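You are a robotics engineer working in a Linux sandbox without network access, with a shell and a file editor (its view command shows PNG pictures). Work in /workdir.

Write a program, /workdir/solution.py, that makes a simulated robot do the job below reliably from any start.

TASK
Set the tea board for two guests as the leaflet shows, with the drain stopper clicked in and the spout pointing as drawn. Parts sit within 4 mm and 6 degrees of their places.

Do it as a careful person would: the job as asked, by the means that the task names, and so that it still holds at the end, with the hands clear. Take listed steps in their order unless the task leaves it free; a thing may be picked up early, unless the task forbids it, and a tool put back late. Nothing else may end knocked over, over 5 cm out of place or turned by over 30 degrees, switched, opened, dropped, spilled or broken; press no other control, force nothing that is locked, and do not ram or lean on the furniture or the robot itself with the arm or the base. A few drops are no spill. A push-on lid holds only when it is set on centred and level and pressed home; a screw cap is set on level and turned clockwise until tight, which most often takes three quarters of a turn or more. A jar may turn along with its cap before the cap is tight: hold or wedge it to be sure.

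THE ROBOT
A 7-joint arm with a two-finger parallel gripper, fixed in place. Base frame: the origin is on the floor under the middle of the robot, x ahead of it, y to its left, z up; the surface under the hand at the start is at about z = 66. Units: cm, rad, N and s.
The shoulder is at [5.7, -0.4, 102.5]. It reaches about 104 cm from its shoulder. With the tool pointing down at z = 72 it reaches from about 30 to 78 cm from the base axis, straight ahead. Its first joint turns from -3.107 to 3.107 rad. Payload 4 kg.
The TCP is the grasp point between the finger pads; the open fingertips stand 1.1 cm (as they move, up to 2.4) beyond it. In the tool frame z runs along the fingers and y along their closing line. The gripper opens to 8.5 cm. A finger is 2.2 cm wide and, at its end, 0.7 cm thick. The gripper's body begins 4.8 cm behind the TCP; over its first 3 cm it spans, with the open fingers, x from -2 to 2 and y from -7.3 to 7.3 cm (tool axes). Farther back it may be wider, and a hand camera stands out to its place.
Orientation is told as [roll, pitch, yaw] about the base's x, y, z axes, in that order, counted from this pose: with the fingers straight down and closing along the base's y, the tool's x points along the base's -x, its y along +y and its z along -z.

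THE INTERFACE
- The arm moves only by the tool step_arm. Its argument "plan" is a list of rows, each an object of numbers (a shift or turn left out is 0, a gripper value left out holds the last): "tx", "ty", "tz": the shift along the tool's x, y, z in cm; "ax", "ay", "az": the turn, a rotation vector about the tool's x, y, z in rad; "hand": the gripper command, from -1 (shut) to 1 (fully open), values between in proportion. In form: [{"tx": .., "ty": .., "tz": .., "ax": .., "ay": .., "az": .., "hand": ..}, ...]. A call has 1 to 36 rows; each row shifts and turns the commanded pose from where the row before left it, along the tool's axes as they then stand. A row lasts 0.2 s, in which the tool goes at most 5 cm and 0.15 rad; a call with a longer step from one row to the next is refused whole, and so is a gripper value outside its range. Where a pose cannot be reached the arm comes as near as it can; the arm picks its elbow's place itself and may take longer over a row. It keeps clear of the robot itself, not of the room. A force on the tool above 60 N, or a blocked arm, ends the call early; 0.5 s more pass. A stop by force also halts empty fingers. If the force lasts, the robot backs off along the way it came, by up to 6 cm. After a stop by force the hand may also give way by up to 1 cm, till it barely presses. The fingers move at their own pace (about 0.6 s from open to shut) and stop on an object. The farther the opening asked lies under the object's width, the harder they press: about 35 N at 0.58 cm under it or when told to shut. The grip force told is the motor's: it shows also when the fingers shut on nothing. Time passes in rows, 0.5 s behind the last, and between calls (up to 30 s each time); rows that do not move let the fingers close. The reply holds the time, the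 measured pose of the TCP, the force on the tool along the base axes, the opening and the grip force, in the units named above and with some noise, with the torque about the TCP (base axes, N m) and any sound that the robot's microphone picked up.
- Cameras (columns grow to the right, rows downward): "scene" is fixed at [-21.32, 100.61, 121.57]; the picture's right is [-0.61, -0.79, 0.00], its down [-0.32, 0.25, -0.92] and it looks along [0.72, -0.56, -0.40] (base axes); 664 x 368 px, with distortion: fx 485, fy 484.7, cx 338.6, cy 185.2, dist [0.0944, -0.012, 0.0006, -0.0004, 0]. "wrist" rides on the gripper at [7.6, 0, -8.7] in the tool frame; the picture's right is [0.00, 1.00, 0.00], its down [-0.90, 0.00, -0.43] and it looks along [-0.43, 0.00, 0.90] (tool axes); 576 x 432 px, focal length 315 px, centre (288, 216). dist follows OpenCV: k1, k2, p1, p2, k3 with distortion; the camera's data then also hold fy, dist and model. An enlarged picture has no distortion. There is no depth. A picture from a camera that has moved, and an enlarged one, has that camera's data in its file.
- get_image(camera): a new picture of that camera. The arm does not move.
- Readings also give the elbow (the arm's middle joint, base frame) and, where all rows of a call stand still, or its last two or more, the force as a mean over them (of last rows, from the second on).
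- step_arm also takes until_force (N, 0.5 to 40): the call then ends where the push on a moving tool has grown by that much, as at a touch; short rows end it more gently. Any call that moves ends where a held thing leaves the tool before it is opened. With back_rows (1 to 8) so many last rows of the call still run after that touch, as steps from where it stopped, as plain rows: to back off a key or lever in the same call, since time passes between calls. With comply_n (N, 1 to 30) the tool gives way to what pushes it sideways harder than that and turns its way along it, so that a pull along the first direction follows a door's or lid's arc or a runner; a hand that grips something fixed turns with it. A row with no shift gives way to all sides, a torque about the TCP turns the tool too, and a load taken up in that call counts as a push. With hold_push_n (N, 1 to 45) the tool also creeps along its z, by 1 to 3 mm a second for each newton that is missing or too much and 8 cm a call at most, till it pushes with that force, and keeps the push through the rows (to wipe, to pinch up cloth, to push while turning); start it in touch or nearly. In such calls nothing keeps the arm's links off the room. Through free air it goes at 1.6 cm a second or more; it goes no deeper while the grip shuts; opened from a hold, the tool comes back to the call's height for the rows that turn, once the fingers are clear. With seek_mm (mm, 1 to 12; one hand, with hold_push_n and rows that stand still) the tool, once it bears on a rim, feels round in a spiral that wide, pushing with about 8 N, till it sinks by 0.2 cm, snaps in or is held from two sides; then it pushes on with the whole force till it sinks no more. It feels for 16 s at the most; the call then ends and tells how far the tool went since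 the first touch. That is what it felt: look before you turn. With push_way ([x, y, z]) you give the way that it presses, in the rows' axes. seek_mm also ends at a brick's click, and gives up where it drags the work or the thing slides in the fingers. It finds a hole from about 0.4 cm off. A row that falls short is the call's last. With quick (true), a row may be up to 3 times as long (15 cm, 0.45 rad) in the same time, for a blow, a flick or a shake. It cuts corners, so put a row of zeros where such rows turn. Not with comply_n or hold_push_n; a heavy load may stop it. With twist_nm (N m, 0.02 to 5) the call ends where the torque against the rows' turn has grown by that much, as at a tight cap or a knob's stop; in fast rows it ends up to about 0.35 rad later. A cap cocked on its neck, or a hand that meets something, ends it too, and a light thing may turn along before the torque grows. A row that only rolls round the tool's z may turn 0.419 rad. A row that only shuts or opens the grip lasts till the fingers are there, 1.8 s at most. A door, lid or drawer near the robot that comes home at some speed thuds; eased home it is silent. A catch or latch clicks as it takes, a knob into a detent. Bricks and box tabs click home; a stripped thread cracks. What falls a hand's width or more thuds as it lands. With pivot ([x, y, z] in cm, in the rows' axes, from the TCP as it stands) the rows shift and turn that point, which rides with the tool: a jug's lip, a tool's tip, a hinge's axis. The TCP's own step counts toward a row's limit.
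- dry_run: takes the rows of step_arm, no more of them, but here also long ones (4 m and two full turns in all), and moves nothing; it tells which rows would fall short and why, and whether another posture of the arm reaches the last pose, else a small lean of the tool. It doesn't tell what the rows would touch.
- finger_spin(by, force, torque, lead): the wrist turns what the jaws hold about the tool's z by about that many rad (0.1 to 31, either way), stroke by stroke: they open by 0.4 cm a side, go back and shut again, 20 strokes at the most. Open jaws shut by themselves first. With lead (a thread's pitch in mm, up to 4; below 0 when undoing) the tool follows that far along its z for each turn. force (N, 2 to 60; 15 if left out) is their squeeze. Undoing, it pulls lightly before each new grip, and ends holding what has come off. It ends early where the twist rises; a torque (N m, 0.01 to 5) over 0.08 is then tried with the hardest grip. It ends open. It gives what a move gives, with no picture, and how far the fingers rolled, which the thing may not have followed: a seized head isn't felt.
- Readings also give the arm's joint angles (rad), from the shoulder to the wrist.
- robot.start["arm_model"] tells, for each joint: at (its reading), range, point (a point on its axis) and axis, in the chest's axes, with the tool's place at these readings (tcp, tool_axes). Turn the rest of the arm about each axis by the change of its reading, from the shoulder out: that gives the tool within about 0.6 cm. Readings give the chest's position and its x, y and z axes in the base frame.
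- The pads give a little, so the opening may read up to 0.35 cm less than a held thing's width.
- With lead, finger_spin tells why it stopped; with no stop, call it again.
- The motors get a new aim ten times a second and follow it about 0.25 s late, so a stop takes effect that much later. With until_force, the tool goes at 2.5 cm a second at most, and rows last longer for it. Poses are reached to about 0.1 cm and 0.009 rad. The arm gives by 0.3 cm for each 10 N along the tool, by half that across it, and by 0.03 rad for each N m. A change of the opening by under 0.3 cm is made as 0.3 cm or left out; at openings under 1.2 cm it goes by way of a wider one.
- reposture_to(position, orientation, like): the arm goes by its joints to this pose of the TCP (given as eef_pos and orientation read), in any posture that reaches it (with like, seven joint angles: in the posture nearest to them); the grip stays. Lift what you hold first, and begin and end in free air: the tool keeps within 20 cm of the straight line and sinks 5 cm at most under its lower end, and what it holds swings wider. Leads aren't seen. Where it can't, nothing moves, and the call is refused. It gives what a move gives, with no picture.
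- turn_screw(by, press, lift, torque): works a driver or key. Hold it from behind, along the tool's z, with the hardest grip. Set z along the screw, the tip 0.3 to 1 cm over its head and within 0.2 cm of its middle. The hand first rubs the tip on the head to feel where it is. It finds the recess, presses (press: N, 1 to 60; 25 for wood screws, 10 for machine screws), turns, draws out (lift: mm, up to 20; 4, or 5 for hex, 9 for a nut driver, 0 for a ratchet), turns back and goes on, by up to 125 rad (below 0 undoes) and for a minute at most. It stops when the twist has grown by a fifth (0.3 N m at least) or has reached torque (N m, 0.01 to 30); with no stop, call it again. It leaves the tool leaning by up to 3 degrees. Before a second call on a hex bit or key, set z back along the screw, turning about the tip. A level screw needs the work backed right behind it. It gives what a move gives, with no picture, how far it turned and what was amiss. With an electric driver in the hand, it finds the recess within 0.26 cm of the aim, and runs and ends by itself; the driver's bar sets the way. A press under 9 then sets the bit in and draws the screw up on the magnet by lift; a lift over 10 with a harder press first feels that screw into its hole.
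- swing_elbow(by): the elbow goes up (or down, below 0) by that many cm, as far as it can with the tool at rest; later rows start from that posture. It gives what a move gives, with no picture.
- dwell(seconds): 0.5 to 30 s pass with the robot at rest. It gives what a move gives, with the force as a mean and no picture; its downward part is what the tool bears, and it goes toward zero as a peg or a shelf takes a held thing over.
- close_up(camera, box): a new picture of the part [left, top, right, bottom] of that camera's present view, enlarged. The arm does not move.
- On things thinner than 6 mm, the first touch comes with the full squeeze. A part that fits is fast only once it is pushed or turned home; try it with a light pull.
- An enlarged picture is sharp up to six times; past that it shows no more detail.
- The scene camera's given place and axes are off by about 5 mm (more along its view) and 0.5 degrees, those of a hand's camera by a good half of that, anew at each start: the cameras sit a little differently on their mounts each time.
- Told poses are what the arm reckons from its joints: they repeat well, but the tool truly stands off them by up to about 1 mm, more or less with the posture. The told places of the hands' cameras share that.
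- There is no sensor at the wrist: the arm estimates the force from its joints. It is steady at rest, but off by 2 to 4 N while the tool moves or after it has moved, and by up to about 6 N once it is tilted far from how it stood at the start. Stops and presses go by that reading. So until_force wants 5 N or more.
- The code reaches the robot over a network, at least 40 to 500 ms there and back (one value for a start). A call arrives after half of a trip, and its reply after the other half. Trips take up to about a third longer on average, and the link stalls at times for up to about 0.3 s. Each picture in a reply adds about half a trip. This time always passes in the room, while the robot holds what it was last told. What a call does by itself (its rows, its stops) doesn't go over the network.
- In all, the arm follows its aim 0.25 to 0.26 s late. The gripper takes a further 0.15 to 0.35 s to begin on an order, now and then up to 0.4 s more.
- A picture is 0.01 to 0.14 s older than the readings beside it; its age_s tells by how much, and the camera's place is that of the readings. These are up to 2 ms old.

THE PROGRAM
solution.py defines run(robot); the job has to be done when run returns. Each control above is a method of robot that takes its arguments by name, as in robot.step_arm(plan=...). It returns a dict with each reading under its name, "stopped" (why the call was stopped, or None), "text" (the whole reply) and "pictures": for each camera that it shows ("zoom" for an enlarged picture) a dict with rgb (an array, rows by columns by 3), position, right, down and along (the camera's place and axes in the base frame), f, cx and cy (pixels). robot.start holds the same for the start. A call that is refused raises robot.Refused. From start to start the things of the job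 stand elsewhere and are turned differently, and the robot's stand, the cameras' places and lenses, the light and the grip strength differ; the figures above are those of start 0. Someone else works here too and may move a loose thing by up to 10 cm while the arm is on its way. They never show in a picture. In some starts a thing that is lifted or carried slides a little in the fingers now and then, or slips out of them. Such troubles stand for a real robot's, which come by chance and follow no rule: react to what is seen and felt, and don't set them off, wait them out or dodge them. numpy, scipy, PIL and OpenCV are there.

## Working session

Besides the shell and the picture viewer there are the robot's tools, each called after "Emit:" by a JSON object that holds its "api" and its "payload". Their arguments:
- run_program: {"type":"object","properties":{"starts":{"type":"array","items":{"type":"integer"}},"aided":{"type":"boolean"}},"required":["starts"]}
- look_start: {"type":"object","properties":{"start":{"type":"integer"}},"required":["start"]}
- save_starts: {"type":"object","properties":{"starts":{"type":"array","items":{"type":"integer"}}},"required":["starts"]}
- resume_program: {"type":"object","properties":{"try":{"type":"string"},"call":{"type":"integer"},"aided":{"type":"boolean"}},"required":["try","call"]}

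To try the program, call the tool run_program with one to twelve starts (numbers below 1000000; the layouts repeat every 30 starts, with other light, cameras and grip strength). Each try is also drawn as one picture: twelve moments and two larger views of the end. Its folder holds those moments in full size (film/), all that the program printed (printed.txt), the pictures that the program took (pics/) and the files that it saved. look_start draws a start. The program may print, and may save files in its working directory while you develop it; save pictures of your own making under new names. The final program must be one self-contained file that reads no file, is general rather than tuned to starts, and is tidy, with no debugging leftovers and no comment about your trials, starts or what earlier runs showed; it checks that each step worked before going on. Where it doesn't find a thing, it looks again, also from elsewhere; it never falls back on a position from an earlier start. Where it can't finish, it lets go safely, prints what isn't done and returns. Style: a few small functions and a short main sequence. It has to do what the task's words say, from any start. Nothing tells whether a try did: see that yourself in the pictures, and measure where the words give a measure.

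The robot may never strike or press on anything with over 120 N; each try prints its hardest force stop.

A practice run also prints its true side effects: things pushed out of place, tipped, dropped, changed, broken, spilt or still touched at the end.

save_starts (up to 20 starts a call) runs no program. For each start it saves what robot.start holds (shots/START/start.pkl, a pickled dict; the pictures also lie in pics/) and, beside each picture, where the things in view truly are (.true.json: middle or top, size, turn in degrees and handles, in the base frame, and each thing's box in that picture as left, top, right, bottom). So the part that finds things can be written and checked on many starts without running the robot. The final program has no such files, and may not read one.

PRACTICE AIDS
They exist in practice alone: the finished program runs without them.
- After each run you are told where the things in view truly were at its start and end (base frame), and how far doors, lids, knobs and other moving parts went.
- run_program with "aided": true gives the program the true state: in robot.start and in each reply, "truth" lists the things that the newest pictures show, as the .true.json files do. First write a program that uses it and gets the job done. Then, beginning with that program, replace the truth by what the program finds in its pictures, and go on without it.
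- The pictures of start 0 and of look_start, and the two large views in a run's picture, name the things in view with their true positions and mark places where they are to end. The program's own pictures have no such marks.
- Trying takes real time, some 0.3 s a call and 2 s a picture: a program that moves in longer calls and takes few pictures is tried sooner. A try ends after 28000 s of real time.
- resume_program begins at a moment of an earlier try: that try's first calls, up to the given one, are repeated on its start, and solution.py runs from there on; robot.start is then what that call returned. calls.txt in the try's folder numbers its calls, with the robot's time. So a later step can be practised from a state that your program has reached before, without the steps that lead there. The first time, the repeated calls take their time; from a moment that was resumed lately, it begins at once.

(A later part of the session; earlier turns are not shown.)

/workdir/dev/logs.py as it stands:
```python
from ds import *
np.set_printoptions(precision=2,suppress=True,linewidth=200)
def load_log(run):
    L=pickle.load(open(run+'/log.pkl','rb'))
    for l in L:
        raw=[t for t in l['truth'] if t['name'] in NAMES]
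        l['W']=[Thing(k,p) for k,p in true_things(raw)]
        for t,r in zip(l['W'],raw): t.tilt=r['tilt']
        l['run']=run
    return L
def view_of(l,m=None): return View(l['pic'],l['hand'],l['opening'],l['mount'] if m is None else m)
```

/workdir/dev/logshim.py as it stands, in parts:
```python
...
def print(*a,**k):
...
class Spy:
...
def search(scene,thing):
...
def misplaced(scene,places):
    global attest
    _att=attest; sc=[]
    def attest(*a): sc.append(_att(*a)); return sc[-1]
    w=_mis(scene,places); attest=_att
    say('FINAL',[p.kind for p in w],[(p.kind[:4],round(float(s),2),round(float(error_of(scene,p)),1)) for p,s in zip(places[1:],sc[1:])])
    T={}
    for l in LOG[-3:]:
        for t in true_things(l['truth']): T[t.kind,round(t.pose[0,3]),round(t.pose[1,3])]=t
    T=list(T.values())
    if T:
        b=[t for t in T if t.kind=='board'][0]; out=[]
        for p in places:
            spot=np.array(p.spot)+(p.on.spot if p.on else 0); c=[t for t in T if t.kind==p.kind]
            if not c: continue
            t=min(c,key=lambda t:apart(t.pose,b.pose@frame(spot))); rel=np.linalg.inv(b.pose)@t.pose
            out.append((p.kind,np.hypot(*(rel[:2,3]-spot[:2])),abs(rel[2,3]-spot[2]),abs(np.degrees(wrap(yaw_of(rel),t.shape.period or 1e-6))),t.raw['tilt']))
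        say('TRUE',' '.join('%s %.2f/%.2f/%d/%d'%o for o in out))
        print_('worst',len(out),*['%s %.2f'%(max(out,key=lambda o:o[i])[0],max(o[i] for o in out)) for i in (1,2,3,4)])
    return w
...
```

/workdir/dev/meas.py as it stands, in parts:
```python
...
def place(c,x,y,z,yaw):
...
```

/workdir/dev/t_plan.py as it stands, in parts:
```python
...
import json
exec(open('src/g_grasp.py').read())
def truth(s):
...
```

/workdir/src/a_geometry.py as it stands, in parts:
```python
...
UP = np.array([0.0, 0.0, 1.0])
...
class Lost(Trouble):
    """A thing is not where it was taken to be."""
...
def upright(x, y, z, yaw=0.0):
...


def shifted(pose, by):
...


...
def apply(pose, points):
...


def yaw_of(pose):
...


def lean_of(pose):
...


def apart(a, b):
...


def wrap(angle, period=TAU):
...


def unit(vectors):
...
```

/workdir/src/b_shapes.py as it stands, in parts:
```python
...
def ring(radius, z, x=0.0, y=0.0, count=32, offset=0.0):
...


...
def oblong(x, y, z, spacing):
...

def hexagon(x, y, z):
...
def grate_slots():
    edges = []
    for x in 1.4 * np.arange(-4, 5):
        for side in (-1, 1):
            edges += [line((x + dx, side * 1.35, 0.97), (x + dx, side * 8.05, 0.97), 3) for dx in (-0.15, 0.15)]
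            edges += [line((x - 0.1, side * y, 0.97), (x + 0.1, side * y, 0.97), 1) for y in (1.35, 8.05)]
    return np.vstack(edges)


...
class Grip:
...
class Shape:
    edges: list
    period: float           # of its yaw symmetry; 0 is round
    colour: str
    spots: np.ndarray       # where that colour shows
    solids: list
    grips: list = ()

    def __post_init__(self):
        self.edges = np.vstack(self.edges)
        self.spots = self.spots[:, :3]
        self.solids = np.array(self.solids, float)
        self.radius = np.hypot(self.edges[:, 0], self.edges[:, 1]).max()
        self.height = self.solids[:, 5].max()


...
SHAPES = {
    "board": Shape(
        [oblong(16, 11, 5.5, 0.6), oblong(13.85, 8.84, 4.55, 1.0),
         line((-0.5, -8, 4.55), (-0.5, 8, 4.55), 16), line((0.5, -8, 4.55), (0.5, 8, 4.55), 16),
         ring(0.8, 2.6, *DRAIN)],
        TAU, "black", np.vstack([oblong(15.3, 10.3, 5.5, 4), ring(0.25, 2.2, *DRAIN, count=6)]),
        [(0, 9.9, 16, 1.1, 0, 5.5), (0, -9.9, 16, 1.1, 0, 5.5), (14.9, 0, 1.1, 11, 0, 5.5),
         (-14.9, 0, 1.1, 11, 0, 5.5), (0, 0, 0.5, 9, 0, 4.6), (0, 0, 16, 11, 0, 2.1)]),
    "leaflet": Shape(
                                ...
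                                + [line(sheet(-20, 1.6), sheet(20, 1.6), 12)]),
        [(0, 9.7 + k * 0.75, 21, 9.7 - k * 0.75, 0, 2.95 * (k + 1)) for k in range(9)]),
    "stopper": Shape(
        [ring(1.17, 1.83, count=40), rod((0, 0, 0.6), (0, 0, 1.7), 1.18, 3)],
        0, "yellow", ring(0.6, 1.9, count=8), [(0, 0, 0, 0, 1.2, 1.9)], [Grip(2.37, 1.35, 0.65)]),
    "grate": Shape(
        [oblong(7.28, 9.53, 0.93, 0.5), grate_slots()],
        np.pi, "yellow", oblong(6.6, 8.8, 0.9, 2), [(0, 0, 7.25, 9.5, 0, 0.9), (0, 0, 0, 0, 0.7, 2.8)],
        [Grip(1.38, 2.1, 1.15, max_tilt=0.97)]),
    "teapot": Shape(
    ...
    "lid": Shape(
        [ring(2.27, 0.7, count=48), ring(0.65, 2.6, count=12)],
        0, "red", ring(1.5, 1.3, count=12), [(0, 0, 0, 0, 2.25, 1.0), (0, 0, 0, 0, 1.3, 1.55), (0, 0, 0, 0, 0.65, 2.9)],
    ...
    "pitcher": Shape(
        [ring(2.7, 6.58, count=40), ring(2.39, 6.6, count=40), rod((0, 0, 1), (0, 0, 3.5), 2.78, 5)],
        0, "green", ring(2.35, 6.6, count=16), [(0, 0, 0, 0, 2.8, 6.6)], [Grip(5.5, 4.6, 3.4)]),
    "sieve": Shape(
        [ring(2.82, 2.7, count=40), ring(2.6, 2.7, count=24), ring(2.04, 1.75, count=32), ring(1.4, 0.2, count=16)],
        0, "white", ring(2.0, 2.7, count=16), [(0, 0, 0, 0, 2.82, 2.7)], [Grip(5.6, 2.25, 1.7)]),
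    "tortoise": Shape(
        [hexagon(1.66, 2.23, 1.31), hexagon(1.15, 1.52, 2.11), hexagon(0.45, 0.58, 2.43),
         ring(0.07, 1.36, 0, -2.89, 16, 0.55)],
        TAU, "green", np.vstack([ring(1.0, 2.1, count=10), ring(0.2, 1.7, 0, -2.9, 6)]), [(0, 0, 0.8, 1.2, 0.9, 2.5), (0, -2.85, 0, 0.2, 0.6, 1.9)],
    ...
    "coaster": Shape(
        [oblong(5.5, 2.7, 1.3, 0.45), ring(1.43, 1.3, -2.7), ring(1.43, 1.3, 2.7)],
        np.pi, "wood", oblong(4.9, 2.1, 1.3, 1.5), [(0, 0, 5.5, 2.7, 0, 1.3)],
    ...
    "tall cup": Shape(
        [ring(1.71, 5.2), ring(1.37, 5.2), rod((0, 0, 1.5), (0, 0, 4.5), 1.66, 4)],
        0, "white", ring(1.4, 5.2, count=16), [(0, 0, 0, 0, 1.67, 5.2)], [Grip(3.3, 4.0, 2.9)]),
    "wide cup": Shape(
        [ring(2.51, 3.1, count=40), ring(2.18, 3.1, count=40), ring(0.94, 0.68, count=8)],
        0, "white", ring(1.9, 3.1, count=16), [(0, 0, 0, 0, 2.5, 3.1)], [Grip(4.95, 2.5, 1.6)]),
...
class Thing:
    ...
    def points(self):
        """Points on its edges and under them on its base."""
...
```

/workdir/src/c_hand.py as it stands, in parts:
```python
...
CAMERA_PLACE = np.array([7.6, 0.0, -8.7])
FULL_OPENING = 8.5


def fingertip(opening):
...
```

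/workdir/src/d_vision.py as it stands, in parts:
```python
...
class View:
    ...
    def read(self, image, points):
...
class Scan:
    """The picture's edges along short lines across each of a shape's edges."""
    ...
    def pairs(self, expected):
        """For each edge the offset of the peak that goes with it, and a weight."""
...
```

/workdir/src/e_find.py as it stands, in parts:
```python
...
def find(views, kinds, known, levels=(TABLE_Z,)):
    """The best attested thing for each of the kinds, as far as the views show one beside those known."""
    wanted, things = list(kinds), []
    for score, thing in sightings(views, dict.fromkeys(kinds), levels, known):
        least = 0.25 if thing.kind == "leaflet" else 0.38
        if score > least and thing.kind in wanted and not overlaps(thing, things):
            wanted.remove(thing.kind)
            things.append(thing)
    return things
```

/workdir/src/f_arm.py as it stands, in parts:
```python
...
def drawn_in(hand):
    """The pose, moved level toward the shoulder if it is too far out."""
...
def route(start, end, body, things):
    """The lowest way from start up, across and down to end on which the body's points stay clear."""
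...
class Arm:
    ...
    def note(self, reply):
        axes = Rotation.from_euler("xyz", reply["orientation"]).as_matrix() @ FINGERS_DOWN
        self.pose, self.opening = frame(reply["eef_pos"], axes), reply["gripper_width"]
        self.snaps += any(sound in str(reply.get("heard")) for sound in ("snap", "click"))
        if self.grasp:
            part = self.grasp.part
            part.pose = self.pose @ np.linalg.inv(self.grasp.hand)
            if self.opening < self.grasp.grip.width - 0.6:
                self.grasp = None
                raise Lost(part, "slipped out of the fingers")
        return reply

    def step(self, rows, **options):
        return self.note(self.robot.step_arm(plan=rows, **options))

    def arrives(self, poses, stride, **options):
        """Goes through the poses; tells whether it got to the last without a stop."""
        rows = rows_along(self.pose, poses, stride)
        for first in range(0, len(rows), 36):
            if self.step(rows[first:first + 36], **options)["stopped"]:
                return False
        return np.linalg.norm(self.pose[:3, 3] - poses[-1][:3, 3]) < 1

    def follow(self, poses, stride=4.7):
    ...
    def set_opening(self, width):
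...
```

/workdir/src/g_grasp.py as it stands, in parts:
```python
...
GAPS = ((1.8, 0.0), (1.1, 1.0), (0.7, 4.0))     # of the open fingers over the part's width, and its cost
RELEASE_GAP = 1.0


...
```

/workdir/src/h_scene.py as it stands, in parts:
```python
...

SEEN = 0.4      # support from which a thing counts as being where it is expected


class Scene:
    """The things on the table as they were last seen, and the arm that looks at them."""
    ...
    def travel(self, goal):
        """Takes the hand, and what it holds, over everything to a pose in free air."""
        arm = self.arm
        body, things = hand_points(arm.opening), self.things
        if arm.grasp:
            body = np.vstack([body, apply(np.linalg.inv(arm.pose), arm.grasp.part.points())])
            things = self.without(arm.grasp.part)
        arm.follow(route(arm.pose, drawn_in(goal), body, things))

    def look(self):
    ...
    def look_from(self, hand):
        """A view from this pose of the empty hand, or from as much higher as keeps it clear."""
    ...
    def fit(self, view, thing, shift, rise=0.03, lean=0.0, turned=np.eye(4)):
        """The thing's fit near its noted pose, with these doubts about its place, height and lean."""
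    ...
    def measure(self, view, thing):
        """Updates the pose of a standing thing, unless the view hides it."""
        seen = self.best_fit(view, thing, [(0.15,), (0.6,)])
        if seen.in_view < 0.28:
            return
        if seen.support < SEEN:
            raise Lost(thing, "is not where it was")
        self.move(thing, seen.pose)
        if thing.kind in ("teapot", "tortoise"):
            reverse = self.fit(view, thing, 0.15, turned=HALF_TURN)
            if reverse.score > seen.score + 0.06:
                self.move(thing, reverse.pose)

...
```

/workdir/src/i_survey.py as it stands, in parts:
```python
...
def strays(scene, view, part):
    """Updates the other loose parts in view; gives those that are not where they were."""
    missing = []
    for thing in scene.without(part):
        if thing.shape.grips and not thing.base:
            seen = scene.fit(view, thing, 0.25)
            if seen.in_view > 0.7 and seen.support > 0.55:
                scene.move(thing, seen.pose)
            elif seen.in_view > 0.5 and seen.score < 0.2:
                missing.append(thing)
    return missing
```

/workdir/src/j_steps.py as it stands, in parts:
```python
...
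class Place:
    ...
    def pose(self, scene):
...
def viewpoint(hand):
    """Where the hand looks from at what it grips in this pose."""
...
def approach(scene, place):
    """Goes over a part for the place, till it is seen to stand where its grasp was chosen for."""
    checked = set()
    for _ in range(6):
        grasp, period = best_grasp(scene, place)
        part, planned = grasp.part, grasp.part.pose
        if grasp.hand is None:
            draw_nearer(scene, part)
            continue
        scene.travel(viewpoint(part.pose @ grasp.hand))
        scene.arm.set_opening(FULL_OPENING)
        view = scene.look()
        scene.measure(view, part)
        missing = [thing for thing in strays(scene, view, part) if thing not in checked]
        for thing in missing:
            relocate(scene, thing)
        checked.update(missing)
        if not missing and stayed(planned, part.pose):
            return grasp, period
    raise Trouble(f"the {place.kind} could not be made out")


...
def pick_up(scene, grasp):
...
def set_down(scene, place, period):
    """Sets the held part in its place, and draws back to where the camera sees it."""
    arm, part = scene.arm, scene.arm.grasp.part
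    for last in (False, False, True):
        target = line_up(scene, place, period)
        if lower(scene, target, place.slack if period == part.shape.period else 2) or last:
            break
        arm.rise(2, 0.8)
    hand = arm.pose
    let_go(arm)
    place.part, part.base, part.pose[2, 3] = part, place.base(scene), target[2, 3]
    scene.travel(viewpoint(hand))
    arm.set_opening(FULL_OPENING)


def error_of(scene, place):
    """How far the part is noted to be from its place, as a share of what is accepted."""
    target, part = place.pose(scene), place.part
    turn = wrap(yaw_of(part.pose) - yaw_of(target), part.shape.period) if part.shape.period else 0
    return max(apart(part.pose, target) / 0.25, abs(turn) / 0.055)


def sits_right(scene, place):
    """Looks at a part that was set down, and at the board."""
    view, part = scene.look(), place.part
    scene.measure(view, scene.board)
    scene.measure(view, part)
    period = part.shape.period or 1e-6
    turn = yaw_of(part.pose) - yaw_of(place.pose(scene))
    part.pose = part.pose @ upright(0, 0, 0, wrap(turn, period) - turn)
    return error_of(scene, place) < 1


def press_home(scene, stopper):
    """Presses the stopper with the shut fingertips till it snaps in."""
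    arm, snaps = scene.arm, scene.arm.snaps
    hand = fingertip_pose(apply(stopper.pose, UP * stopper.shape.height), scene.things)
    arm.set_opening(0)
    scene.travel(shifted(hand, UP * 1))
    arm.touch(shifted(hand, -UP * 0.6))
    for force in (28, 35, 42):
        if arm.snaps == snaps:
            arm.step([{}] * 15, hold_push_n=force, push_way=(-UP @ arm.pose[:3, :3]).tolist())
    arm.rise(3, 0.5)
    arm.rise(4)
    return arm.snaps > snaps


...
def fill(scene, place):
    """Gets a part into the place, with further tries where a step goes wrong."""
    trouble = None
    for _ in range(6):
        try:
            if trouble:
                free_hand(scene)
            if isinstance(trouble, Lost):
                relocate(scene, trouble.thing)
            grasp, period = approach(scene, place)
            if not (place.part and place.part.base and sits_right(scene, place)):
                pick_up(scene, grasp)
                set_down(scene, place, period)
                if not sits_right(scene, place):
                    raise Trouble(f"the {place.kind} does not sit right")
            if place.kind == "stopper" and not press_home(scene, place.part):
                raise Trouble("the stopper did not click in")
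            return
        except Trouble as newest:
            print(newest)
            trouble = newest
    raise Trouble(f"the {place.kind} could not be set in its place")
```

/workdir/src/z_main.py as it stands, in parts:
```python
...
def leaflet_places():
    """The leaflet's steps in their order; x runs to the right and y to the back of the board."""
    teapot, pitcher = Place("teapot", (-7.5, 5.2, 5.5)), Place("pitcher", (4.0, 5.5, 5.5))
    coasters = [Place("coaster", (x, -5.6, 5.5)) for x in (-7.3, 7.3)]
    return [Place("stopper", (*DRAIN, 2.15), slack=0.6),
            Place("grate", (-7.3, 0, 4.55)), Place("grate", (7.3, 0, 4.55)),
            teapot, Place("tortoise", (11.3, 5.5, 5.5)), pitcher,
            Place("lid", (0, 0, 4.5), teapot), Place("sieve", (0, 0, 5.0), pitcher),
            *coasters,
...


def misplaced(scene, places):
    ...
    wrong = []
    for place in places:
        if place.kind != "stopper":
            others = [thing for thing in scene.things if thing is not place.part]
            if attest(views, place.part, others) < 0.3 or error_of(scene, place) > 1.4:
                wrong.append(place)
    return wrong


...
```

View /workdir/m.png

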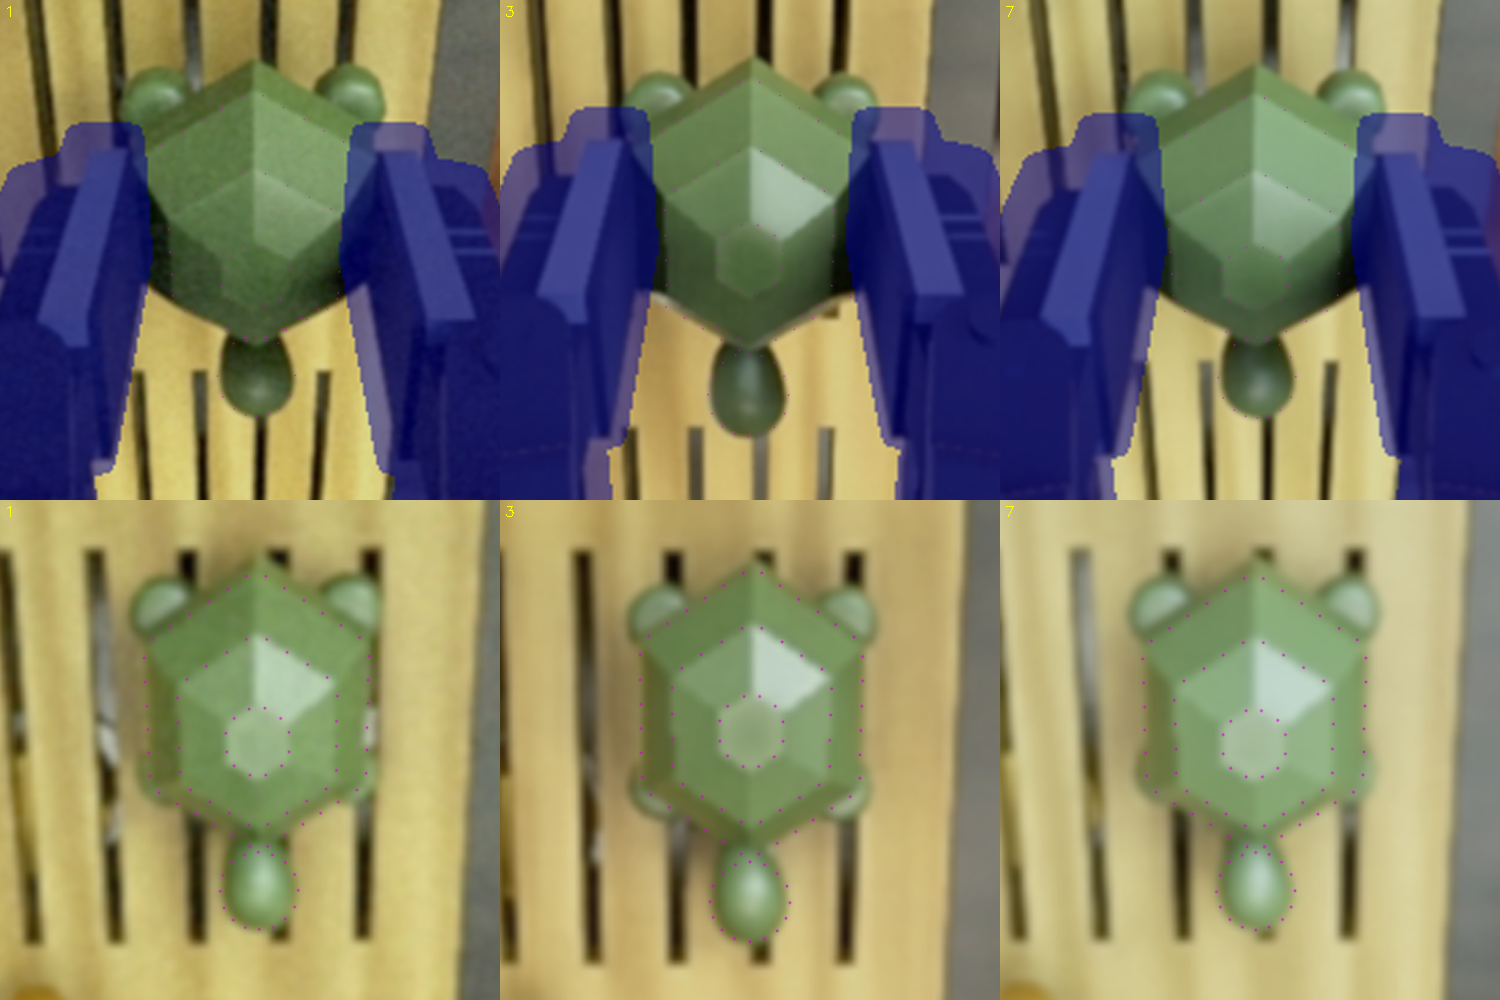

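```bash
cd /workdir; cat > dev/t_bias.py <<'E'
from logs import *
from multiprocessing import Pool
def job(run):
    cv2.setNumThreads(1); L=load_log(run); R=[]; mount=L[-1]['mount']
    for l in L[3:]:
        if l['tag']=='look_from' and l['n']>35: continue
        v=view_of(l,mount); u=l['hand'][:3,0]*(1,1,0); u=u/np.linalg.norm(u); w=np.cross(UP,u)
        for t in l['W']:
            d=np.linalg.norm(t.pose[:3,3]-v.pose[:3,3])
            if t.tilt>3 or t.kind=='leaflet' or (t.kind!='board' and apart(t.pose,l['hand'])>(9 if l['tag']!='look_from' else 0)): continue
            f=fit(v,t.shape,t.pose,(.15,.15,.02,.005,.005,.02*(t.shape.period>0)),[o for o in l['W'] if o is not t and o.kind!='board' or t.kind=='stopper' and o.kind=='grate'])
            if f.support>.5 and f.in_view>.3:
                e=f.pose[:3,3]-t.pose[:3,3]
                R.append([t.kind,'held' if l['held']==t.kind and apart(t.pose,l['hand'])<2 and d<16 else 'close' if l['tag'] in('pick_up','line_up') else 'far' if l['tag']=='look_from' else 'view',e,u,w])
    off=np.mean([r[2] for r in R if r[0]=='board' and r[1]=='far'],0)
    return [(r[0],r[1],(r[2]-off)@r[3],(r[2]-off)@r[4],run) for r in R]
if __name__=='__main__':
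    runs=sorted(sum((glob.glob(a) for a in sys.argv[1:]),[]))
    R=sum(Pool(2).map(job,runs),[])
    for k in SHAPES:
        print('%9s'%k,end=' ')
        for tag in('view','close','held'):
            X=np.array([r[2:4] for r in R if r[0]==k and r[1]==tag])
            if len(X): print(tag,'%3d'%len(X),'%5.2f %5.2f'%tuple(X.mean(0)),'sd %.2f %.2f'%tuple(X.std(0)),end=' | ')
        print()
    for run in runs:
        print(run,*[(tag,np.mean([r[2:4] for r in R if r[4]==run and r[1]==tag],0)) for tag in('view','close','held')])
E
export OMP_NUM_THREADS=1; python3 dev/t_bias.py 'runs/016_*' 'runs/015_*'
```

```text
    board view 163 -0.00 -0.01 sd 0.03 0.03 | close  24 -0.02 -0.03 sd 0.03 0.03 | 
  leaflet 
  stopper view  24 -0.02 -0.03 sd 0.04 0.04 | close  12 -0.05 -0.03 sd 0.04 0.05 | held  12 -0.11 -0.04 sd 0.04 0.04 | 
    grate view 258 -0.02 -0.01 sd 0.04 0.04 | close 164 -0.03 -0.02 sd 0.05 0.05 | held  23 -0.01 -0.05 sd 0.05 0.06 | 
   teapot view  40 -0.00 -0.02 sd 0.03 0.04 | close  30 -0.00 -0.03 sd 0.04 0.04 | held   4  0.00 -0.03 sd 0.04 0.03 | 
      lid view  33 -0.07 -0.02 sd 0.05 0.05 | close  20 -0.13 -0.02 sd 0.05 0.07 | held  13 -0.10 -0.01 sd 0.04 0.04 | 
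  pitcher view  27 -0.02 -0.01 sd 0.04 0.03 | close  33 -0.05 -0.02 sd 0.05 0.05 | held   2 -0.14 -0.00 sd 0.03 0.02 | 
    sieve view  68 -0.01 -0.01 sd 0.03 0.04 | close  23 -0.03 -0.03 sd 0.03 0.06 | held  12 -0.10 -0.02 sd 0.05 0.05 | 
 tortoise view  81 -0.07 -0.02 sd 0.05 0.05 | close  23 -0.11 -0.03 sd 0.06 0.05 | held  13 -0.17 -0.01 sd 0.06 0.03 | 
  coaster view 142 -0.01 -0.01 sd 0.05 0.04 | close  78 -0.03 -0.03 sd 0.05 0.05 | held  23 -0.06 -0.04 sd 0.07 0.05 | 
 tall cup view 105 -0.04 -0.02 sd 0.05 0.04 | close  49 -0.07 -0.03 sd 0.06 0.04 | held   8 -0.08 -0.00 sd 0.05 0.04 | 
 wide cup view 124  0.02 -0.01 sd 0.04 0.04 | close  35  0.01 -0.01 sd 0.04 0.04 | held  23 -0.02 -0.02 sd 0.04 0.04 | 
runs/015_start0 ('view', array([-0.03,  0.  ])) ('close', array([-0.04, -0.02])) ('held', array([-0.07, -0.01]))
runs/015_start17 ('view', array([-0.01, -0.04])) ('close', array([-0.03, -0.04])) ('held', array([-0.06, -0.04]))
runs/015_start6 ('view', array([-0.03, -0.02])) ('close', array([-0.05, -0.03])) ('held', array([-0.06, -0.03]))
runs/015_start9 ('view', array([-0.01, -0.03])) ('close', array([-0.02, -0.03])) ('held', array([-0.05, -0.03]))
runs/016_start1 ('view', array([-0.  , -0.03])) ('close', array([-0.02, -0.02])) ('held', array([-0.06, -0.01]))
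runs/016_start10 ('view', array([-0.  , -0.01])) ('close', array([-0.02, -0.02])) ('held', array([-0.06, -0.04]))
runs/016_start11 ('view', array([-0.08, -0.  ])) ('close', array([-0.11, -0.03])) ('held', array([-0.16, -0.04]))
runs/016_start3 ('view', array([-0.01,  0.01])) ('close', array([-0.04,  0.02])) ('held', array([-0.04,  0.  ]))
runs/016_start4 ('view', array([-0.02, -0.02])) ('close', array([-0.03, -0.04])) ('held', array([-0.09, -0.02]))
runs/016_start5 ('view', array([-0.02, -0.02])) ('close', array([-0.06, -0.02])) ('held', array([-0.08, -0.01]))
runs/016_start7 ('view', array([ 0.  , -0.01])) ('close', array([-0.03, -0.05])) ('held', array([-0.05, -0.09]))
runs/016_start8 ('view', array([-0.01,  0.01])) ('close', array([-0.  ,  0.02])) ('held', array([-0.05,  0.01]))
```

```bash
cd /workdir; cat > dev/t_par2.py <<'E'
from logs import *
from multiprocessing import Pool
KINDS=['tortoise','lid','stopper','pitcher','sieve','tall cup','wide cup','coaster','teapot','grate']
def hexes(*p): return [hexagon(*p[:3])]
GROUPS={'tortoise':[(hexes,[1.66,2.23,1.31]),(hexes,[1.15,1.52,2.11]),(hexes,[.45,.58,2.43]),(lambda y,z,o:[ring(.07,z,0,y,16,o)],[-2.89,1.36,.55])],
 'lid':[(2.27,.7),(.65,2.6)],'stopper':[(1.17,1.83)],'pitcher':[(2.7,6.58),(2.39,6.6)],'sieve':[(2.82,2.7),(2.6,2.7),(2.04,1.75),(1.4,.2)],
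 'tall cup':[(1.71,5.2),(1.37,5.2)],'wide cup':[(2.51,3.1),(2.18,3.1),(.94,.68)],'teapot':[(1.89,5.0)],
 'coaster':[(lambda x,y,z:[oblong(x,y,z,.45)],[5.5,2.7,1.3]),(lambda x,r,z:[ring(r,z,x),ring(r,z,-x)],[2.7,1.43,1.3])],
 'grate':[(lambda x,y,z:[oblong(x,y,z,.5)],[7.28,9.53,.93]),(lambda dz,s:[grate_slots()*[s,s,1,1,1,1,1]+[0,0,dz,0,0,0,0]],[0,1])]}
def job(run):
    cv2.setNumThreads(1); L=load_log(run); mount=L[-1]['mount']; off=[]; out={}
    for l in L[3:14]:
        v=view_of(l,mount); b=[t for t in l['W'] if t.kind=='board']
        if b:
            f=fit(v,b[0].shape,b[0].pose,(.15,.15,.01,0,0,.01))
            if f.support>.7 and f.in_view>.6: off.append(f.pose[:3,3]-b[0].pose[:3,3])
    off=np.mean(off,0)
    for l in L[14:]:
        v=view_of(l,mount)
        for t in l['W']:
            if t.kind not in GROUPS or t.tilt>0 or np.linalg.norm(t.pose[:3,3]-v.pose[:3,3])>28: continue
            cov=[o for o in l['W'] if o is not t and o.kind!='board' and apart(o.pose,t.pose)<15]; pose=shifted(t.pose,off)
            for gi,g in enumerate(GROUPS[t.kind]):
                model,x=g if callable(g[0]) else (lambda r,z:[ring(r,z,count=40)],list(g)); x=np.array(x,float)
                E=np.vstack(model(*x)); sc=Scan(v,E,pose,.3,cov)
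                if sc.count<0.4*len(E) or sc.count<8: continue
                f=fit(v,t.shape,pose,(.1,.1,.02,0,0,.02*(t.shape.period>0)),cov)
                if f.support<.5: continue
                d=np.r_[f.pose[:3,3]-pose[:3,3],0,0,wrap(yaw_of(f.pose)-yaw_of(pose))]
                o,w=sc.pairs(sc.slope@d); J=[]
                def pts(E):
                    core,tan=apply(pose,E[:,:3]),E[:,3:6]@pose[:3,:3].T
                    return core+E[:,6:]*unit(np.cross(tan,unit(v.pose[:3,3]-core)))
                P=pts(E); idx=np.linalg.norm(P[None]-sc.points[:,None],axis=2).argmin(1)
                for i in range(len(x)):
                    y=x.copy(); y[i]+=1e-4; E2=np.vstack(model(*y)); J.append(((pts(E2)-P)[idx]*sc.normal).sum(1)/1e-4 if len(E2)==len(E) else 0*o)
                out.setdefault((t.kind,gi),[]).append(np.c_[np.array(J).T,o]*np.sqrt(w)[:,None])
    return out
if __name__=='__main__':
    R=Pool(2).map(job,sorted(sum((glob.glob(a) for a in sys.argv[1:]),[])))
    for k in GROUPS:
        for gi,g in enumerate(GROUPS[k]):
            A=np.vstack(sum((r.get((k,gi),[]) for r in R),[])); x=np.array(g[1] if callable(g[0]) else g)
            print(k,x,'->',x+np.linalg.lstsq(A[:,:-1],A[:,-1],rcond=None)[0],len(A))
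E
export OMP_NUM_THREADS=1; python3 dev/t_par2.py 'runs/016_*' 'runs/015_*'
```

```text
tortoise [1.66 2.23 1.31] -> [1.65 2.19 1.5 ] 5865
tortoise [1.15 1.52 2.11] -> [1.14 1.51 2.29] 3979
tortoise [0.45 0.58 2.43] -> [0.45 0.59 2.61] 1957
tortoise [-2.89  1.36  0.55] -> [-2.9   1.54  0.55] 2616
lid [2.27 0.7 ] -> [2.25 0.97] 9919
lid [0.65 2.6 ] -> [0.63 2.77] 9589
stopper [1.17 1.83] -> [1.16 1.93] 1890
pitcher [2.7  6.58] -> [2.71 6.67] 2722
pitcher [2.39 6.6 ] -> [2.37 6.67] 2576
sieve [2.82 2.7 ] -> [2.83 2.78] 9284
sieve [2.6 2.7] -> [2.57 2.76] 9402
sieve [2.04 1.75] -> [2.   1.78] 10134
sieve [1.4 0.2] -> [1.41 0.27] 2982
tall cup [1.71 5.2 ] -> [1.73 5.29] 9259
tall cup [1.37 5.2 ] -> [1.36 5.29] 9424
wide cup [2.51 3.1 ] -> [2.53 3.08] 11100
wide cup [2.18 3.1 ] -> [2.18 3.07] 11220
wide cup [0.94 0.68] -> [0.95 0.67] 12156
teapot [1.89 5.  ] -> [1.88 5.03] 2941
coaster [5.5 2.7 1.3] -> [5.49 2.69 1.36] 21196
coaster [2.7  1.43 1.3 ] -> [2.7  1.42 1.32] 13569
grate [7.28 9.53 0.93] -> [7.27 9.52 1.06] 36923
grate [0 1] -> [0.08 1.  ] 27341
```

```bash
cd /workdir; python3 - <<'E'
def edit(p,*pairs):
    s=open(p).read()
    for a,b in pairs:
        assert a in s,(p,a)
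        s=s.replace(a,b)
    open(p,'w').write(s)
edit('src/b_shapes.py',('''hexagon(1.66, 2.23, 1.31), hexagon(1.15, 1.52, 2.11), hexagon(0.45, 0.58, 2.43),
         ring(0.07, 1.36, 0, -2.89, 16, 0.55)''','''hexagon(1.65, 2.19, 1.48), hexagon(1.14, 1.51, 2.27), hexagon(0.45, 0.59, 2.59),
         ring(0.07, 1.52, 0, -2.9, 16, 0.55)'''),
("ring(2.27, 0.7, count=48), ring(0.65, 2.6, count=12)","ring(2.25, 0.95, count=48), ring(0.63, 2.75, count=12)"),
("ring(1.17, 1.83, count=40)","ring(1.16, 1.91, count=40)"),
("ring(2.7, 6.58, count=40), ring(2.39, 6.6, count=40)","ring(2.71, 6.65, count=40), ring(2.37, 6.65, count=40)"),
("ring(2.82, 2.7, count=40), ring(2.6, 2.7, count=24), ring(2.04, 1.75, count=32), ring(1.4, 0.2, count=16)","ring(2.83, 2.75, count=40), ring(2.57, 2.75, count=24), ring(2.0, 1.76), ring(1.41, 0.25, count=16)"),
("ring(1.71, 5.2), ring(1.37, 5.2)","ring(1.73, 5.27), ring(1.36, 5.27)"),
("ring(2.51, 3.1, count=40), ring(2.18, 3.1, count=40), ring(0.94, 0.68, count=8)","ring(2.53, 3.06, count=40), ring(2.18, 3.06, count=40), ring(0.95, 0.65, count=8)"),
("oblong(5.5, 2.7, 1.3, 0.45), ring(1.43, 1.3, -2.7), ring(1.43, 1.3, 2.7)","oblong(5.5, 2.7, 1.33, 0.45), ring(1.42, 1.31, -2.7), ring(1.42, 1.31, 2.7)"),
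("oblong(7.28, 9.53, 0.93, 0.5)","oblong(7.27, 9.52, 1.03, 0.5)"),(", 0.97), (",", 1.03), ("),(", 0.97), 3)",", 1.03), 3)"),(", 0.97), 1)",", 1.03), 1)"))
edit('src/z_main.py',("(0, 0, 4.5)","(0, 0, 4.3)"),('''        if place.kind != "stopper":
            others = [thing for thing in scene.things if thing is not place.part]
            if attest(views, place.part, others) < 0.3 or error_of(scene, place) > 1.4:
                wrong.append(place)
''','''        hidden = place.kind == "stopper" or any(other.on is place for other in places)
        score = attest(views, place.part, [thing for thing in scene.things if thing is not place.part])
        if (score < 0.3 and not hidden) or error_of(scene, place) > 1.4:
            wrong.append(place)
'''))
edit('dev/logshim.py',("zip(places[1:],sc[1:])","zip(places,sc[1:])"))
E
grep -h -B3 -A7 "PRINT the" runs/016_start10/dev.txt runs/016_start11/dev.txt | cut -c1-200; cat > dev/t_ev.py <<'E'
import re,sys,glob,numpy as np
for f in sorted(sum((glob.glob(a+'/dev.txt') for a in sys.argv[1:]),[])):
    for l in open(f):
        bad=False
        if ' held ' in l and 'moved' in l:
            m=np.array(re.search(r'moved \[([^\]]*)\]',l).group(1).split(),float); lean=float(re.search(r'lean ([\d.]+)',l).group(1))
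            bad=np.linalg.norm(m)>0.3 or lean>3
        bad|='touch False' in l or 'SHORT' in l or ('STOPPED' in l) or 'Traceback' in l or ('HEARD' in l and 'snap' not in l) or 'SEARCH' in l or 'FOUND' in l
        if bad: print(f[5:-8],re.sub(r'\s+',' ',l).replace('the held thing left the tool; the commanded pose is now the measured one','left')[:190])
E
echo; python3 dev/t_ev.py 'runs/016_*' 'runs/015_*'
```

```text
 127 #57     approach grate ok ['0.93/1.0', '0.93/1.0'] moved [0.   0.04 0.04] err [0.04 0.03 0.04] yaw 0.1 true tilt 0
 127 #57 pick grate [70.34 -9.07 66.04] grip 0.0 tilt 0.00 cost 2.3 gap 1.8
 131 #60     pick_up grate ok ['0.41/0.7', '0.42/0.7'] moved [0.11 0.67 0.04] err [-7.35  0.5   0.08] yaw 0.3 true tilt 0
 131 #60 PRINT the grate has moved
 137 #64     approach grate MISSED ['0.38/1.0', '0.38/1.0'] moved [0. 0. 0.] err [-8.45  0.5   0.08] yaw 0.3 true tilt 0
 137 #64 PRINT the grate is not where it was
 140 #65 SEARCH grate [70.45 -8.4  66.08]
 146 #71     sighted grate [(0.92, 78.9, -8.8, 66.0, 85), (0.65, 87.1, -9.5, 66.0, 85), (0.36, 88.1, -12.4, 66.0, 85)]
 146 #71 FOUND [78.95 -8.83 66.  ] err [0.05 0.07 0.  ] yaw 0.3 true tilt 0
 150 #73     approach grate ok ['0.92/1.0', '0.92/1.0'] moved [-0.03 -0.03  0.04] err [0.02 0.04 0.04] yaw 0.3 true tilt 0
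 150 #73 pick grate [78.92 -8.86 66.04] grip 0.0 tilt 0.15 cost 2.5 gap 1.8
 154 #76     pick_up grate ok ['0.94/0.7', '0.94/0.7'] moved [-0.02  0.01  0.05] err [-0.    0.05  0.09] yaw 0.2 true tilt 0
 166 #81     held grate ok ['0.90/0.6', '0.90/0.6', '0.91/0.6'] moved [ 0.   -0.11  0.02] lean 0.5 err [ 0.06 -0.01  0.17] yaw 0.4 true tilt 0 w 1.36
--
 205 #91 pick teapot [51.41  6.66 66.  ] grip 0.0 tilt 0.00 cost 0.5 gap 1.8
 208 #94     pick_up teapot ok ['0.63/1.0', '0.63/1.0', '0.55/1.0'] moved [-0.01 -0.02  0.  ] err [0.09 0.02 0.  ] yaw 0.6 true tilt 0
 215 #97 STOPPED stopped in row 4: the held thing left the tool; the commanded pose is now the measured one [51.46, 6.63, 72.41] [-0.047, 0.857, -0.288, 1.806, 0.429, 0.543, 0.347]
 215 #97 PRINT the teapot slipped out of the fingers
 217 #98 STOPPED stopped in row 5: the held thing left the tool; the commanded pose is now the measured one [51.44, 6.57, 76.38] [-0.075, 0.778, -0.33, 1.798, 0.394, 0.634, 0.379]
 217 #98 SEARCH teapot [51.43  6.61 69.  ]
 226 #105     sighted teapot [(0.84, 51.4, 6.5, 66.0, -86), (0.73, 51.4, 6.5, 66.0, 93)]
 226 #105 FOUND [51.4   6.51 66.  ] err [0.09 0.09 0.  ] yaw -0.9 true tilt 0
 231 #107     approach teapot ok ['0.78/1.0', '0.78/1.0', '0.61/1.0'] moved [-0.02 -0.07 -0.  ] err [ 0.08  0.02 -0.  ] yaw -0.6 true tilt 0
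 231 #107 pick teapot [51.38  6.44 66.  ] grip 0.0 tilt 0.00 cost 0.4 gap 1.8
 234 #110     pick_up teapot ok ['0.62/1.0', '0.62/1.0', '0.50/1.0'] moved [-0.05 -0.   -0.  ] err [ 0.03  0.02 -0.  ] yaw -1.4 true tilt 0
--
 383 #199     approach coaster ok ['0.94/1.0', '0.94/1.0'] moved [0.02 0.09 0.  ] err [0.05 0.06 0.01] yaw -0.2 true tilt 0
 383 #199 pick coaster [62.15  3.66 66.01] grip 0.0 tilt 0.00 cost 5.6 gap 1.8
 386 #202     pick_up coaster MISSED ['0.06/1.0', '0.11/0.9'] moved [0. 0. 0.] err [7.15 3.66 0.01] yaw 3.8 true tilt 0
 386 #202 PRINT the coaster is not where it was
 389 #203 SEARCH coaster [62.15  3.66 66.01]
 398 #210     sighted coaster [(0.9, 54.9, 0.0, 66.0, 101), (0.39, 54.0, 5.4, 66.0, 99), (0.36, 58.1, -2.2, 66.0, 9)]
 398 #210 FOUND [54.89  0.03 66.  ] err [0.09 0.13 0.  ] yaw -0.4 true tilt 0
 403 #212     approach coaster ok ['0.95/1.0', '0.95/1.0'] moved [0.03 0.   0.01] err [0.11 0.13 0.01] yaw -0.4 true tilt 0
 403 #212 pick coaster [54.91  0.03 66.01] grip 0.0 tilt 0.00 cost 5.6 gap 1.8
 407 #215     pick_up coaster ok ['0.82/1.0', '0.82/1.0'] moved [-0.02 -0.04  0.02] err [0.1  0.1  0.02] yaw -0.4 true tilt 0
 419 #220     held coaster ok ['0.81/0.9', '0.83/0.9', '0.83/0.9'] moved [ 0.11 -0.09 -0.  ] lean 0.2 err [ 0.04 -0.04  0.05] yaw 0.1 true tilt 0 w 5.4

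015_start0  164 #65 held grate ok ['0.86/0.7', '0.90/0.7', '0.89/0.7'] moved [ 0.06 -0.18 -0.3 ] lean 0.5 err [-0.03 0.03 0.24] yaw 0.2 true tilt 0 w 1.39 
015_start0  193 #78 SEARCH grate [58.18 70.51 66.05] 
015_start0  201 #83 FOUND [53.84 73.16 66. ] err [-0.16 0.16 0. ] yaw -0.3 true tilt 0 
015_start0  463 #213 SEARCH coaster [75.59 17.05 66. ] 
015_start0  471 #218 FOUND [76.12 17.23 66. ] err [-0.08 0.13 0. ] yaw 0.2 true tilt 0 
015_start17  239 #134 STOPPED stopped in row 4: left [71.35, 15.69, 77.17] [0.164, 1.148, -0.199, 0.824, 0.194, 1.182, 1.765] 
015_start17  241 #135 SEARCH tortoise [71.37 15.67 74.33] 
015_start17  250 #140 FOUND [71.2 16.74 71.5 ] err [0.04 0.04 0. ] yaw -0.3 true tilt 0 
015_start17  394 #235 SEARCH coaster [74. 2.41 65.99] 
015_start17  400 #240 FOUND [75.7 2.61 66. ] err [0.1 0.11 0. ] yaw -0.2 true tilt 0 
015_start6  130 #64 STOPPED stopped in row 5: left [76.72, 7.81, 78.0] [0.147, 1.108, 0.054, 0.88, -0.005, 1.002, -0.251] 
015_start6  132 #65 SEARCH grate [76.93 7.77 74.14] 
015_start6  137 #70 FOUND [79.97 1.59 66. ] err [-0.03 -0.11 0. ] yaw -0.5 true tilt 1 
015_start6  268 #150 held pitcher ok ['0.59/0.6', '0.84/0.7', '0.83/0.7'] moved [ 0.09 0.04 -0.54] lean 1.1 err [-0.09 -0.01 0.19] yaw -0.0 true tilt 0 w 5.32 
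015_start9  290 #153 held lid ok ['0.64/0.6', '0.72/0.6', '0.83/0.6'] moved [-0.05 0.02 0.29] lean 6.7 err [-0.13 -0.07 0.24] yaw 0.0 true tilt 0 w 1.25 
016_start1  149 #65 held grate ok ['0.76/0.6', '0.93/0.6', '0.79/0.6'] moved [-0.03 -0.3 -0.34] lean 0.4 err [ 0.13 -0.09 0.16] yaw 0.3 true tilt 0 w 1.37 
016_start1  305 #153 held lid ok ['0.61/0.6', '0.70/0.6', '0.82/0.6'] moved [0.16 0.08 0.23] lean 7.0 err [ 0.22 -0.03 0.27] yaw -0.0 true tilt 1 w 1.28 
016_start10  140 #65 SEARCH grate [70.45 -8.4 66.08] 
016_start10  146 #71 FOUND [78.95 -8.83 66. ] err [0.05 0.07 0. ] yaw 0.3 true tilt 0 
016_start10  201 #98 held grate ok ['0.17/0.6', '0.92/0.6', '0.48/0.6'] moved [ 0.08 -0.09 -0.6 ] lean 0.9 err [ 0.09 -0. 0.21] yaw -0.4 true tilt 1 w 1.36 
016_start10  297 #152 held pitcher ok ['0.51/0.6', '0.87/0.7', '0.87/0.7'] moved [ 0.13 -0.04 -0.61] lean 0.7 err [0.16 0.06 0.12] yaw 0.0 true tilt 0 w 5.36 
016_start10  387 #206 held coaster ok ['0.47/0.9', '0.85/0.9', '0.89/0.9'] moved [ 0.11 -0.1 -0.26] lean 4.5 err [ 0.08 -0.1 0.44] yaw 0.1 true tilt 4 w 5.4 
016_start10  471 #262 held wide cup ok ['0.34/0.7', '0.73/0.7', '0.76/0.7'] moved [-0.04 0.24 0.23] lean 4.4 err [0.1 0.13 0.42] yaw 0.0 true tilt 5 w 4.72 
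016_start11  150 #65 held grate ok ['0.44/0.7', '0.93/0.6', '0.93/0.6'] moved [ 0.02 0.03 -0.51] lean 0.4 err [-0.01 0.06 0.11] yaw -0.4 true tilt 0 w 1.4 
016_start11  215 #97 STOPPED stopped in row 4: left [51.46, 6.63, 72.41] [-0.047, 0.857, -0.288, 1.806, 0.429, 0.543, 0.347] 
016_start11  217 #98 STOPPED stopped in row 5: left [51.44, 6.57, 76.38] [-0.075, 0.778, -0.33, 1.798, 0.394, 0.634, 0.379] 
016_start11  217 #98 SEARCH teapot [51.43 6.61 69. ] 
016_start11  226 #105 FOUND [51.4 6.51 66. ] err [0.09 0.09 0. ] yaw -0.9 true tilt 0 
016_start11  245 #115 held teapot ok ['0.45/0.8', '0.59/0.8', '0.60/0.8'] moved [0.23 0.11 0.16] lean 1.6 err [0.24 0.2 0.22] yaw -0.7 true tilt 0 w 5.91 
016_start11  333 #169 held lid ok ['0.68/0.5', '0.70/0.6', '0.76/0.6'] moved [ 0.05 -0.06 0.16] lean 5.8 err [ 0.12 -0.12 0.2 ] yaw -0.0 true tilt 1 w 1.24 
016_start11  389 #203 SEARCH coaster [62.15 3.66 66.01] 
016_start11  398 #210 FOUND [54.89 0.03 66. ] err [0.09 0.13 0. ] yaw -0.4 true tilt 0 
016_start3  130 #61 SEARCH grate [73.96 -8.5 66.03] 
016_start3  138 #68 FOUND [ 75.41 -16.11 66. ] err [-0.09 -0.01 0. ] yaw 0.2 true tilt 0 
016_start5  384 #225 held wide cup ok ['0.44/0.7', '0.86/0.7', '0.66/0.7'] moved [-0.12 0.22 0.13] lean 3.8 err [-0.06 0.09 0.18] yaw 0.0 true tilt 5 w 4.72 
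```

```bash
cd /workdir; cat > dev/ed.py <<'E'
def edit(p,*pairs):
    s=open(p).read()
    for a,b in pairs:
        assert a in s,(p,a)
        s=s.replace(a,b)
    open(p,'w').write(s)
def between(p,a,b,new):
    s=open(p).read(); i=s.index(a); j=s.index(b,i) if b else len(s)
    open(p,'w').write(s[:i]+new+s[j:])
E
python3 - <<'E'
import sys; sys.path.insert(0,'dev')
from ed import *
edit('src/b_shapes.py',("    grips: list = ()\n","    grips: list = ()\n    least: float = 0.4      # support of its edges from which it counts as seen\n"),
("(0, 0, 16, 11, 0, 2.1)]),","(0, 0, 16, 11, 0, 2.1)], least=0.55),"),
("for k in range(9)]),","for k in range(9)], least=0.27),"),
("[Grip(1.38, 2.1, 1.15, max_tilt=0.97)]),","[Grip(1.38, 2.1, 1.15, max_tilt=0.97)], least=0.62),"))
edit('src/e_find.py',('''        least = 0.25 if thing.kind == "leaflet" else 0.38
        if score > least and''','''        if score > thing.shape.least and'''))
edit('src/c_hand.py',("FULL_OPENING = 8.5\n","FULL_OPENING = 8.5\nRELEASE_GAP = 1.0\n"))
edit('src/g_grasp.py',("RELEASE_GAP = 1.0\n",""))
edit('src/f_arm.py',('''            part = self.grasp.part
            part.pose = self.pose @ np.linalg.inv(self.grasp.hand)
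            if self.opening < self.grasp.grip.width - 0.6:
                self.grasp = None
                raise Lost(part, "slipped out of the fingers")
        return reply

    def step(self, rows, **options):
        return self.note(self.robot.step_arm(plan=rows, **options))
''','''            self.grasp.part.pose = self.pose @ np.linalg.inv(self.grasp.hand)

    def step(self, rows, **options):
        """Runs the rows; tells whether they were stopped."""
        reply, grasp = self.robot.step_arm(plan=rows, **options), self.grasp
        self.note(reply)
        if grasp and (self.opening < grasp.grip.width - 0.6 or "left the tool" in str(reply["stopped"])):
            self.grasp = None
            self.set_opening(grasp.grip.width + RELEASE_GAP)
            raise Lost(grasp.part, "slipped out of the fingers")
        return bool(reply["stopped"])
'''),('''**options)["stopped"]:''','''**options):'''))
edit('src/h_scene.py',('''SEEN = 0.4      # support from which a thing counts as being where it is expected


''',''),
('''        arm.follow(route(arm.pose, drawn_in(goal), body, things))''','''        arm.follow(route(arm.pose, drawn_in(goal), body, things), 2.3 if arm.grasp else 4.7)'''),
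('''        if seen.support < SEEN:
            raise Lost(thing, "is not where it was")
''','''        if seen.support < thing.shape.least and thing.shape.grips:
            seen = self.fit(view, thing, 0.4, 0.4, 0.06)
        if seen.support < thing.shape.least:
            raise Lost(thing, "is not where it was")
'''),("if seen.support < SEEN:","if seen.support < grasp.part.shape.least:"))
edit('src/i_survey.py',("seen.support > 0.55:","seen.support > thing.shape.least + 0.15:"),("seen.score < 0.2:","seen.score < thing.shape.least - 0.15:"))
edit('src/j_steps.py',('''        scene.travel(viewpoint(part.pose @ grasp.hand))
        scene.arm.set_opening(FULL_OPENING)
        view = scene.look()
''','''        view = scene.look_from(viewpoint(part.pose @ grasp.hand))
'''),('''    """Sets the held part in its place, and draws back to where the camera sees it."""''','''    """Sets the held part in its place; gives a view of it there."""'''),
('''    scene.travel(viewpoint(hand))
    arm.set_opening(FULL_OPENING)
''','''    return scene.look_from(viewpoint(hand))
'''))
between('src/j_steps.py','def error_of','def press_home','''def error_of(scene, place):
    """How far the part is noted to be from its place; 1 is 4 mm or 6 degrees."""
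    target, part = place.pose(scene), place.part
    turn = wrap(yaw_of(part.pose) - yaw_of(target), part.shape.period) if part.shape.period else 0
    shift = np.linalg.norm((part.pose[:3, 3] - target[:3, 3]) * (1, 1, 0.6))
    return max(shift / 0.4, abs(turn) / 0.105, lean_of(part.pose) / 0.06)


def sits_right(scene, place, view, tolerance):
    """Measures a part that was set down against the board."""
    part = place.part
    scene.measure(view, scene.board)
    scene.measure(view, part)
    period = part.shape.period or 1e-6
    turn = yaw_of(part.pose) - yaw_of(place.pose(scene))
    part.pose = part.pose @ upright(0, 0, 0, wrap(turn, period) - turn)
    return error_of(scene, place) < tolerance


''')
edit('src/j_steps.py',('''    for _ in range(6):
        try:''','''    for tolerance in (0.5, 0.5, 0.6, 0.7, 0.8, 0.8, 0.8):
        try:'''),('''            if not (place.part and place.part.base and sits_right(scene, place)):
                pick_up(scene, grasp)
                set_down(scene, place, period)
                if not sits_right(scene, place):
''','''            if not (grasp.part.base and sits_right(scene, place, scene.look(), 0.7 * tolerance)):
                pick_up(scene, grasp)
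                if not sits_right(scene, place, set_down(scene, place, period), tolerance):
'''))
edit('src/z_main.py',("error_of(scene, place) > 1.4","error_of(scene, place) > 0.85"))
edit('dev/logshim.py',("round(float(error_of(scene,p)),1)","round(float(error_of(scene,p)),2)"))
E
dev/build.sh dev/logshim.py
```

```text
(no output)
```

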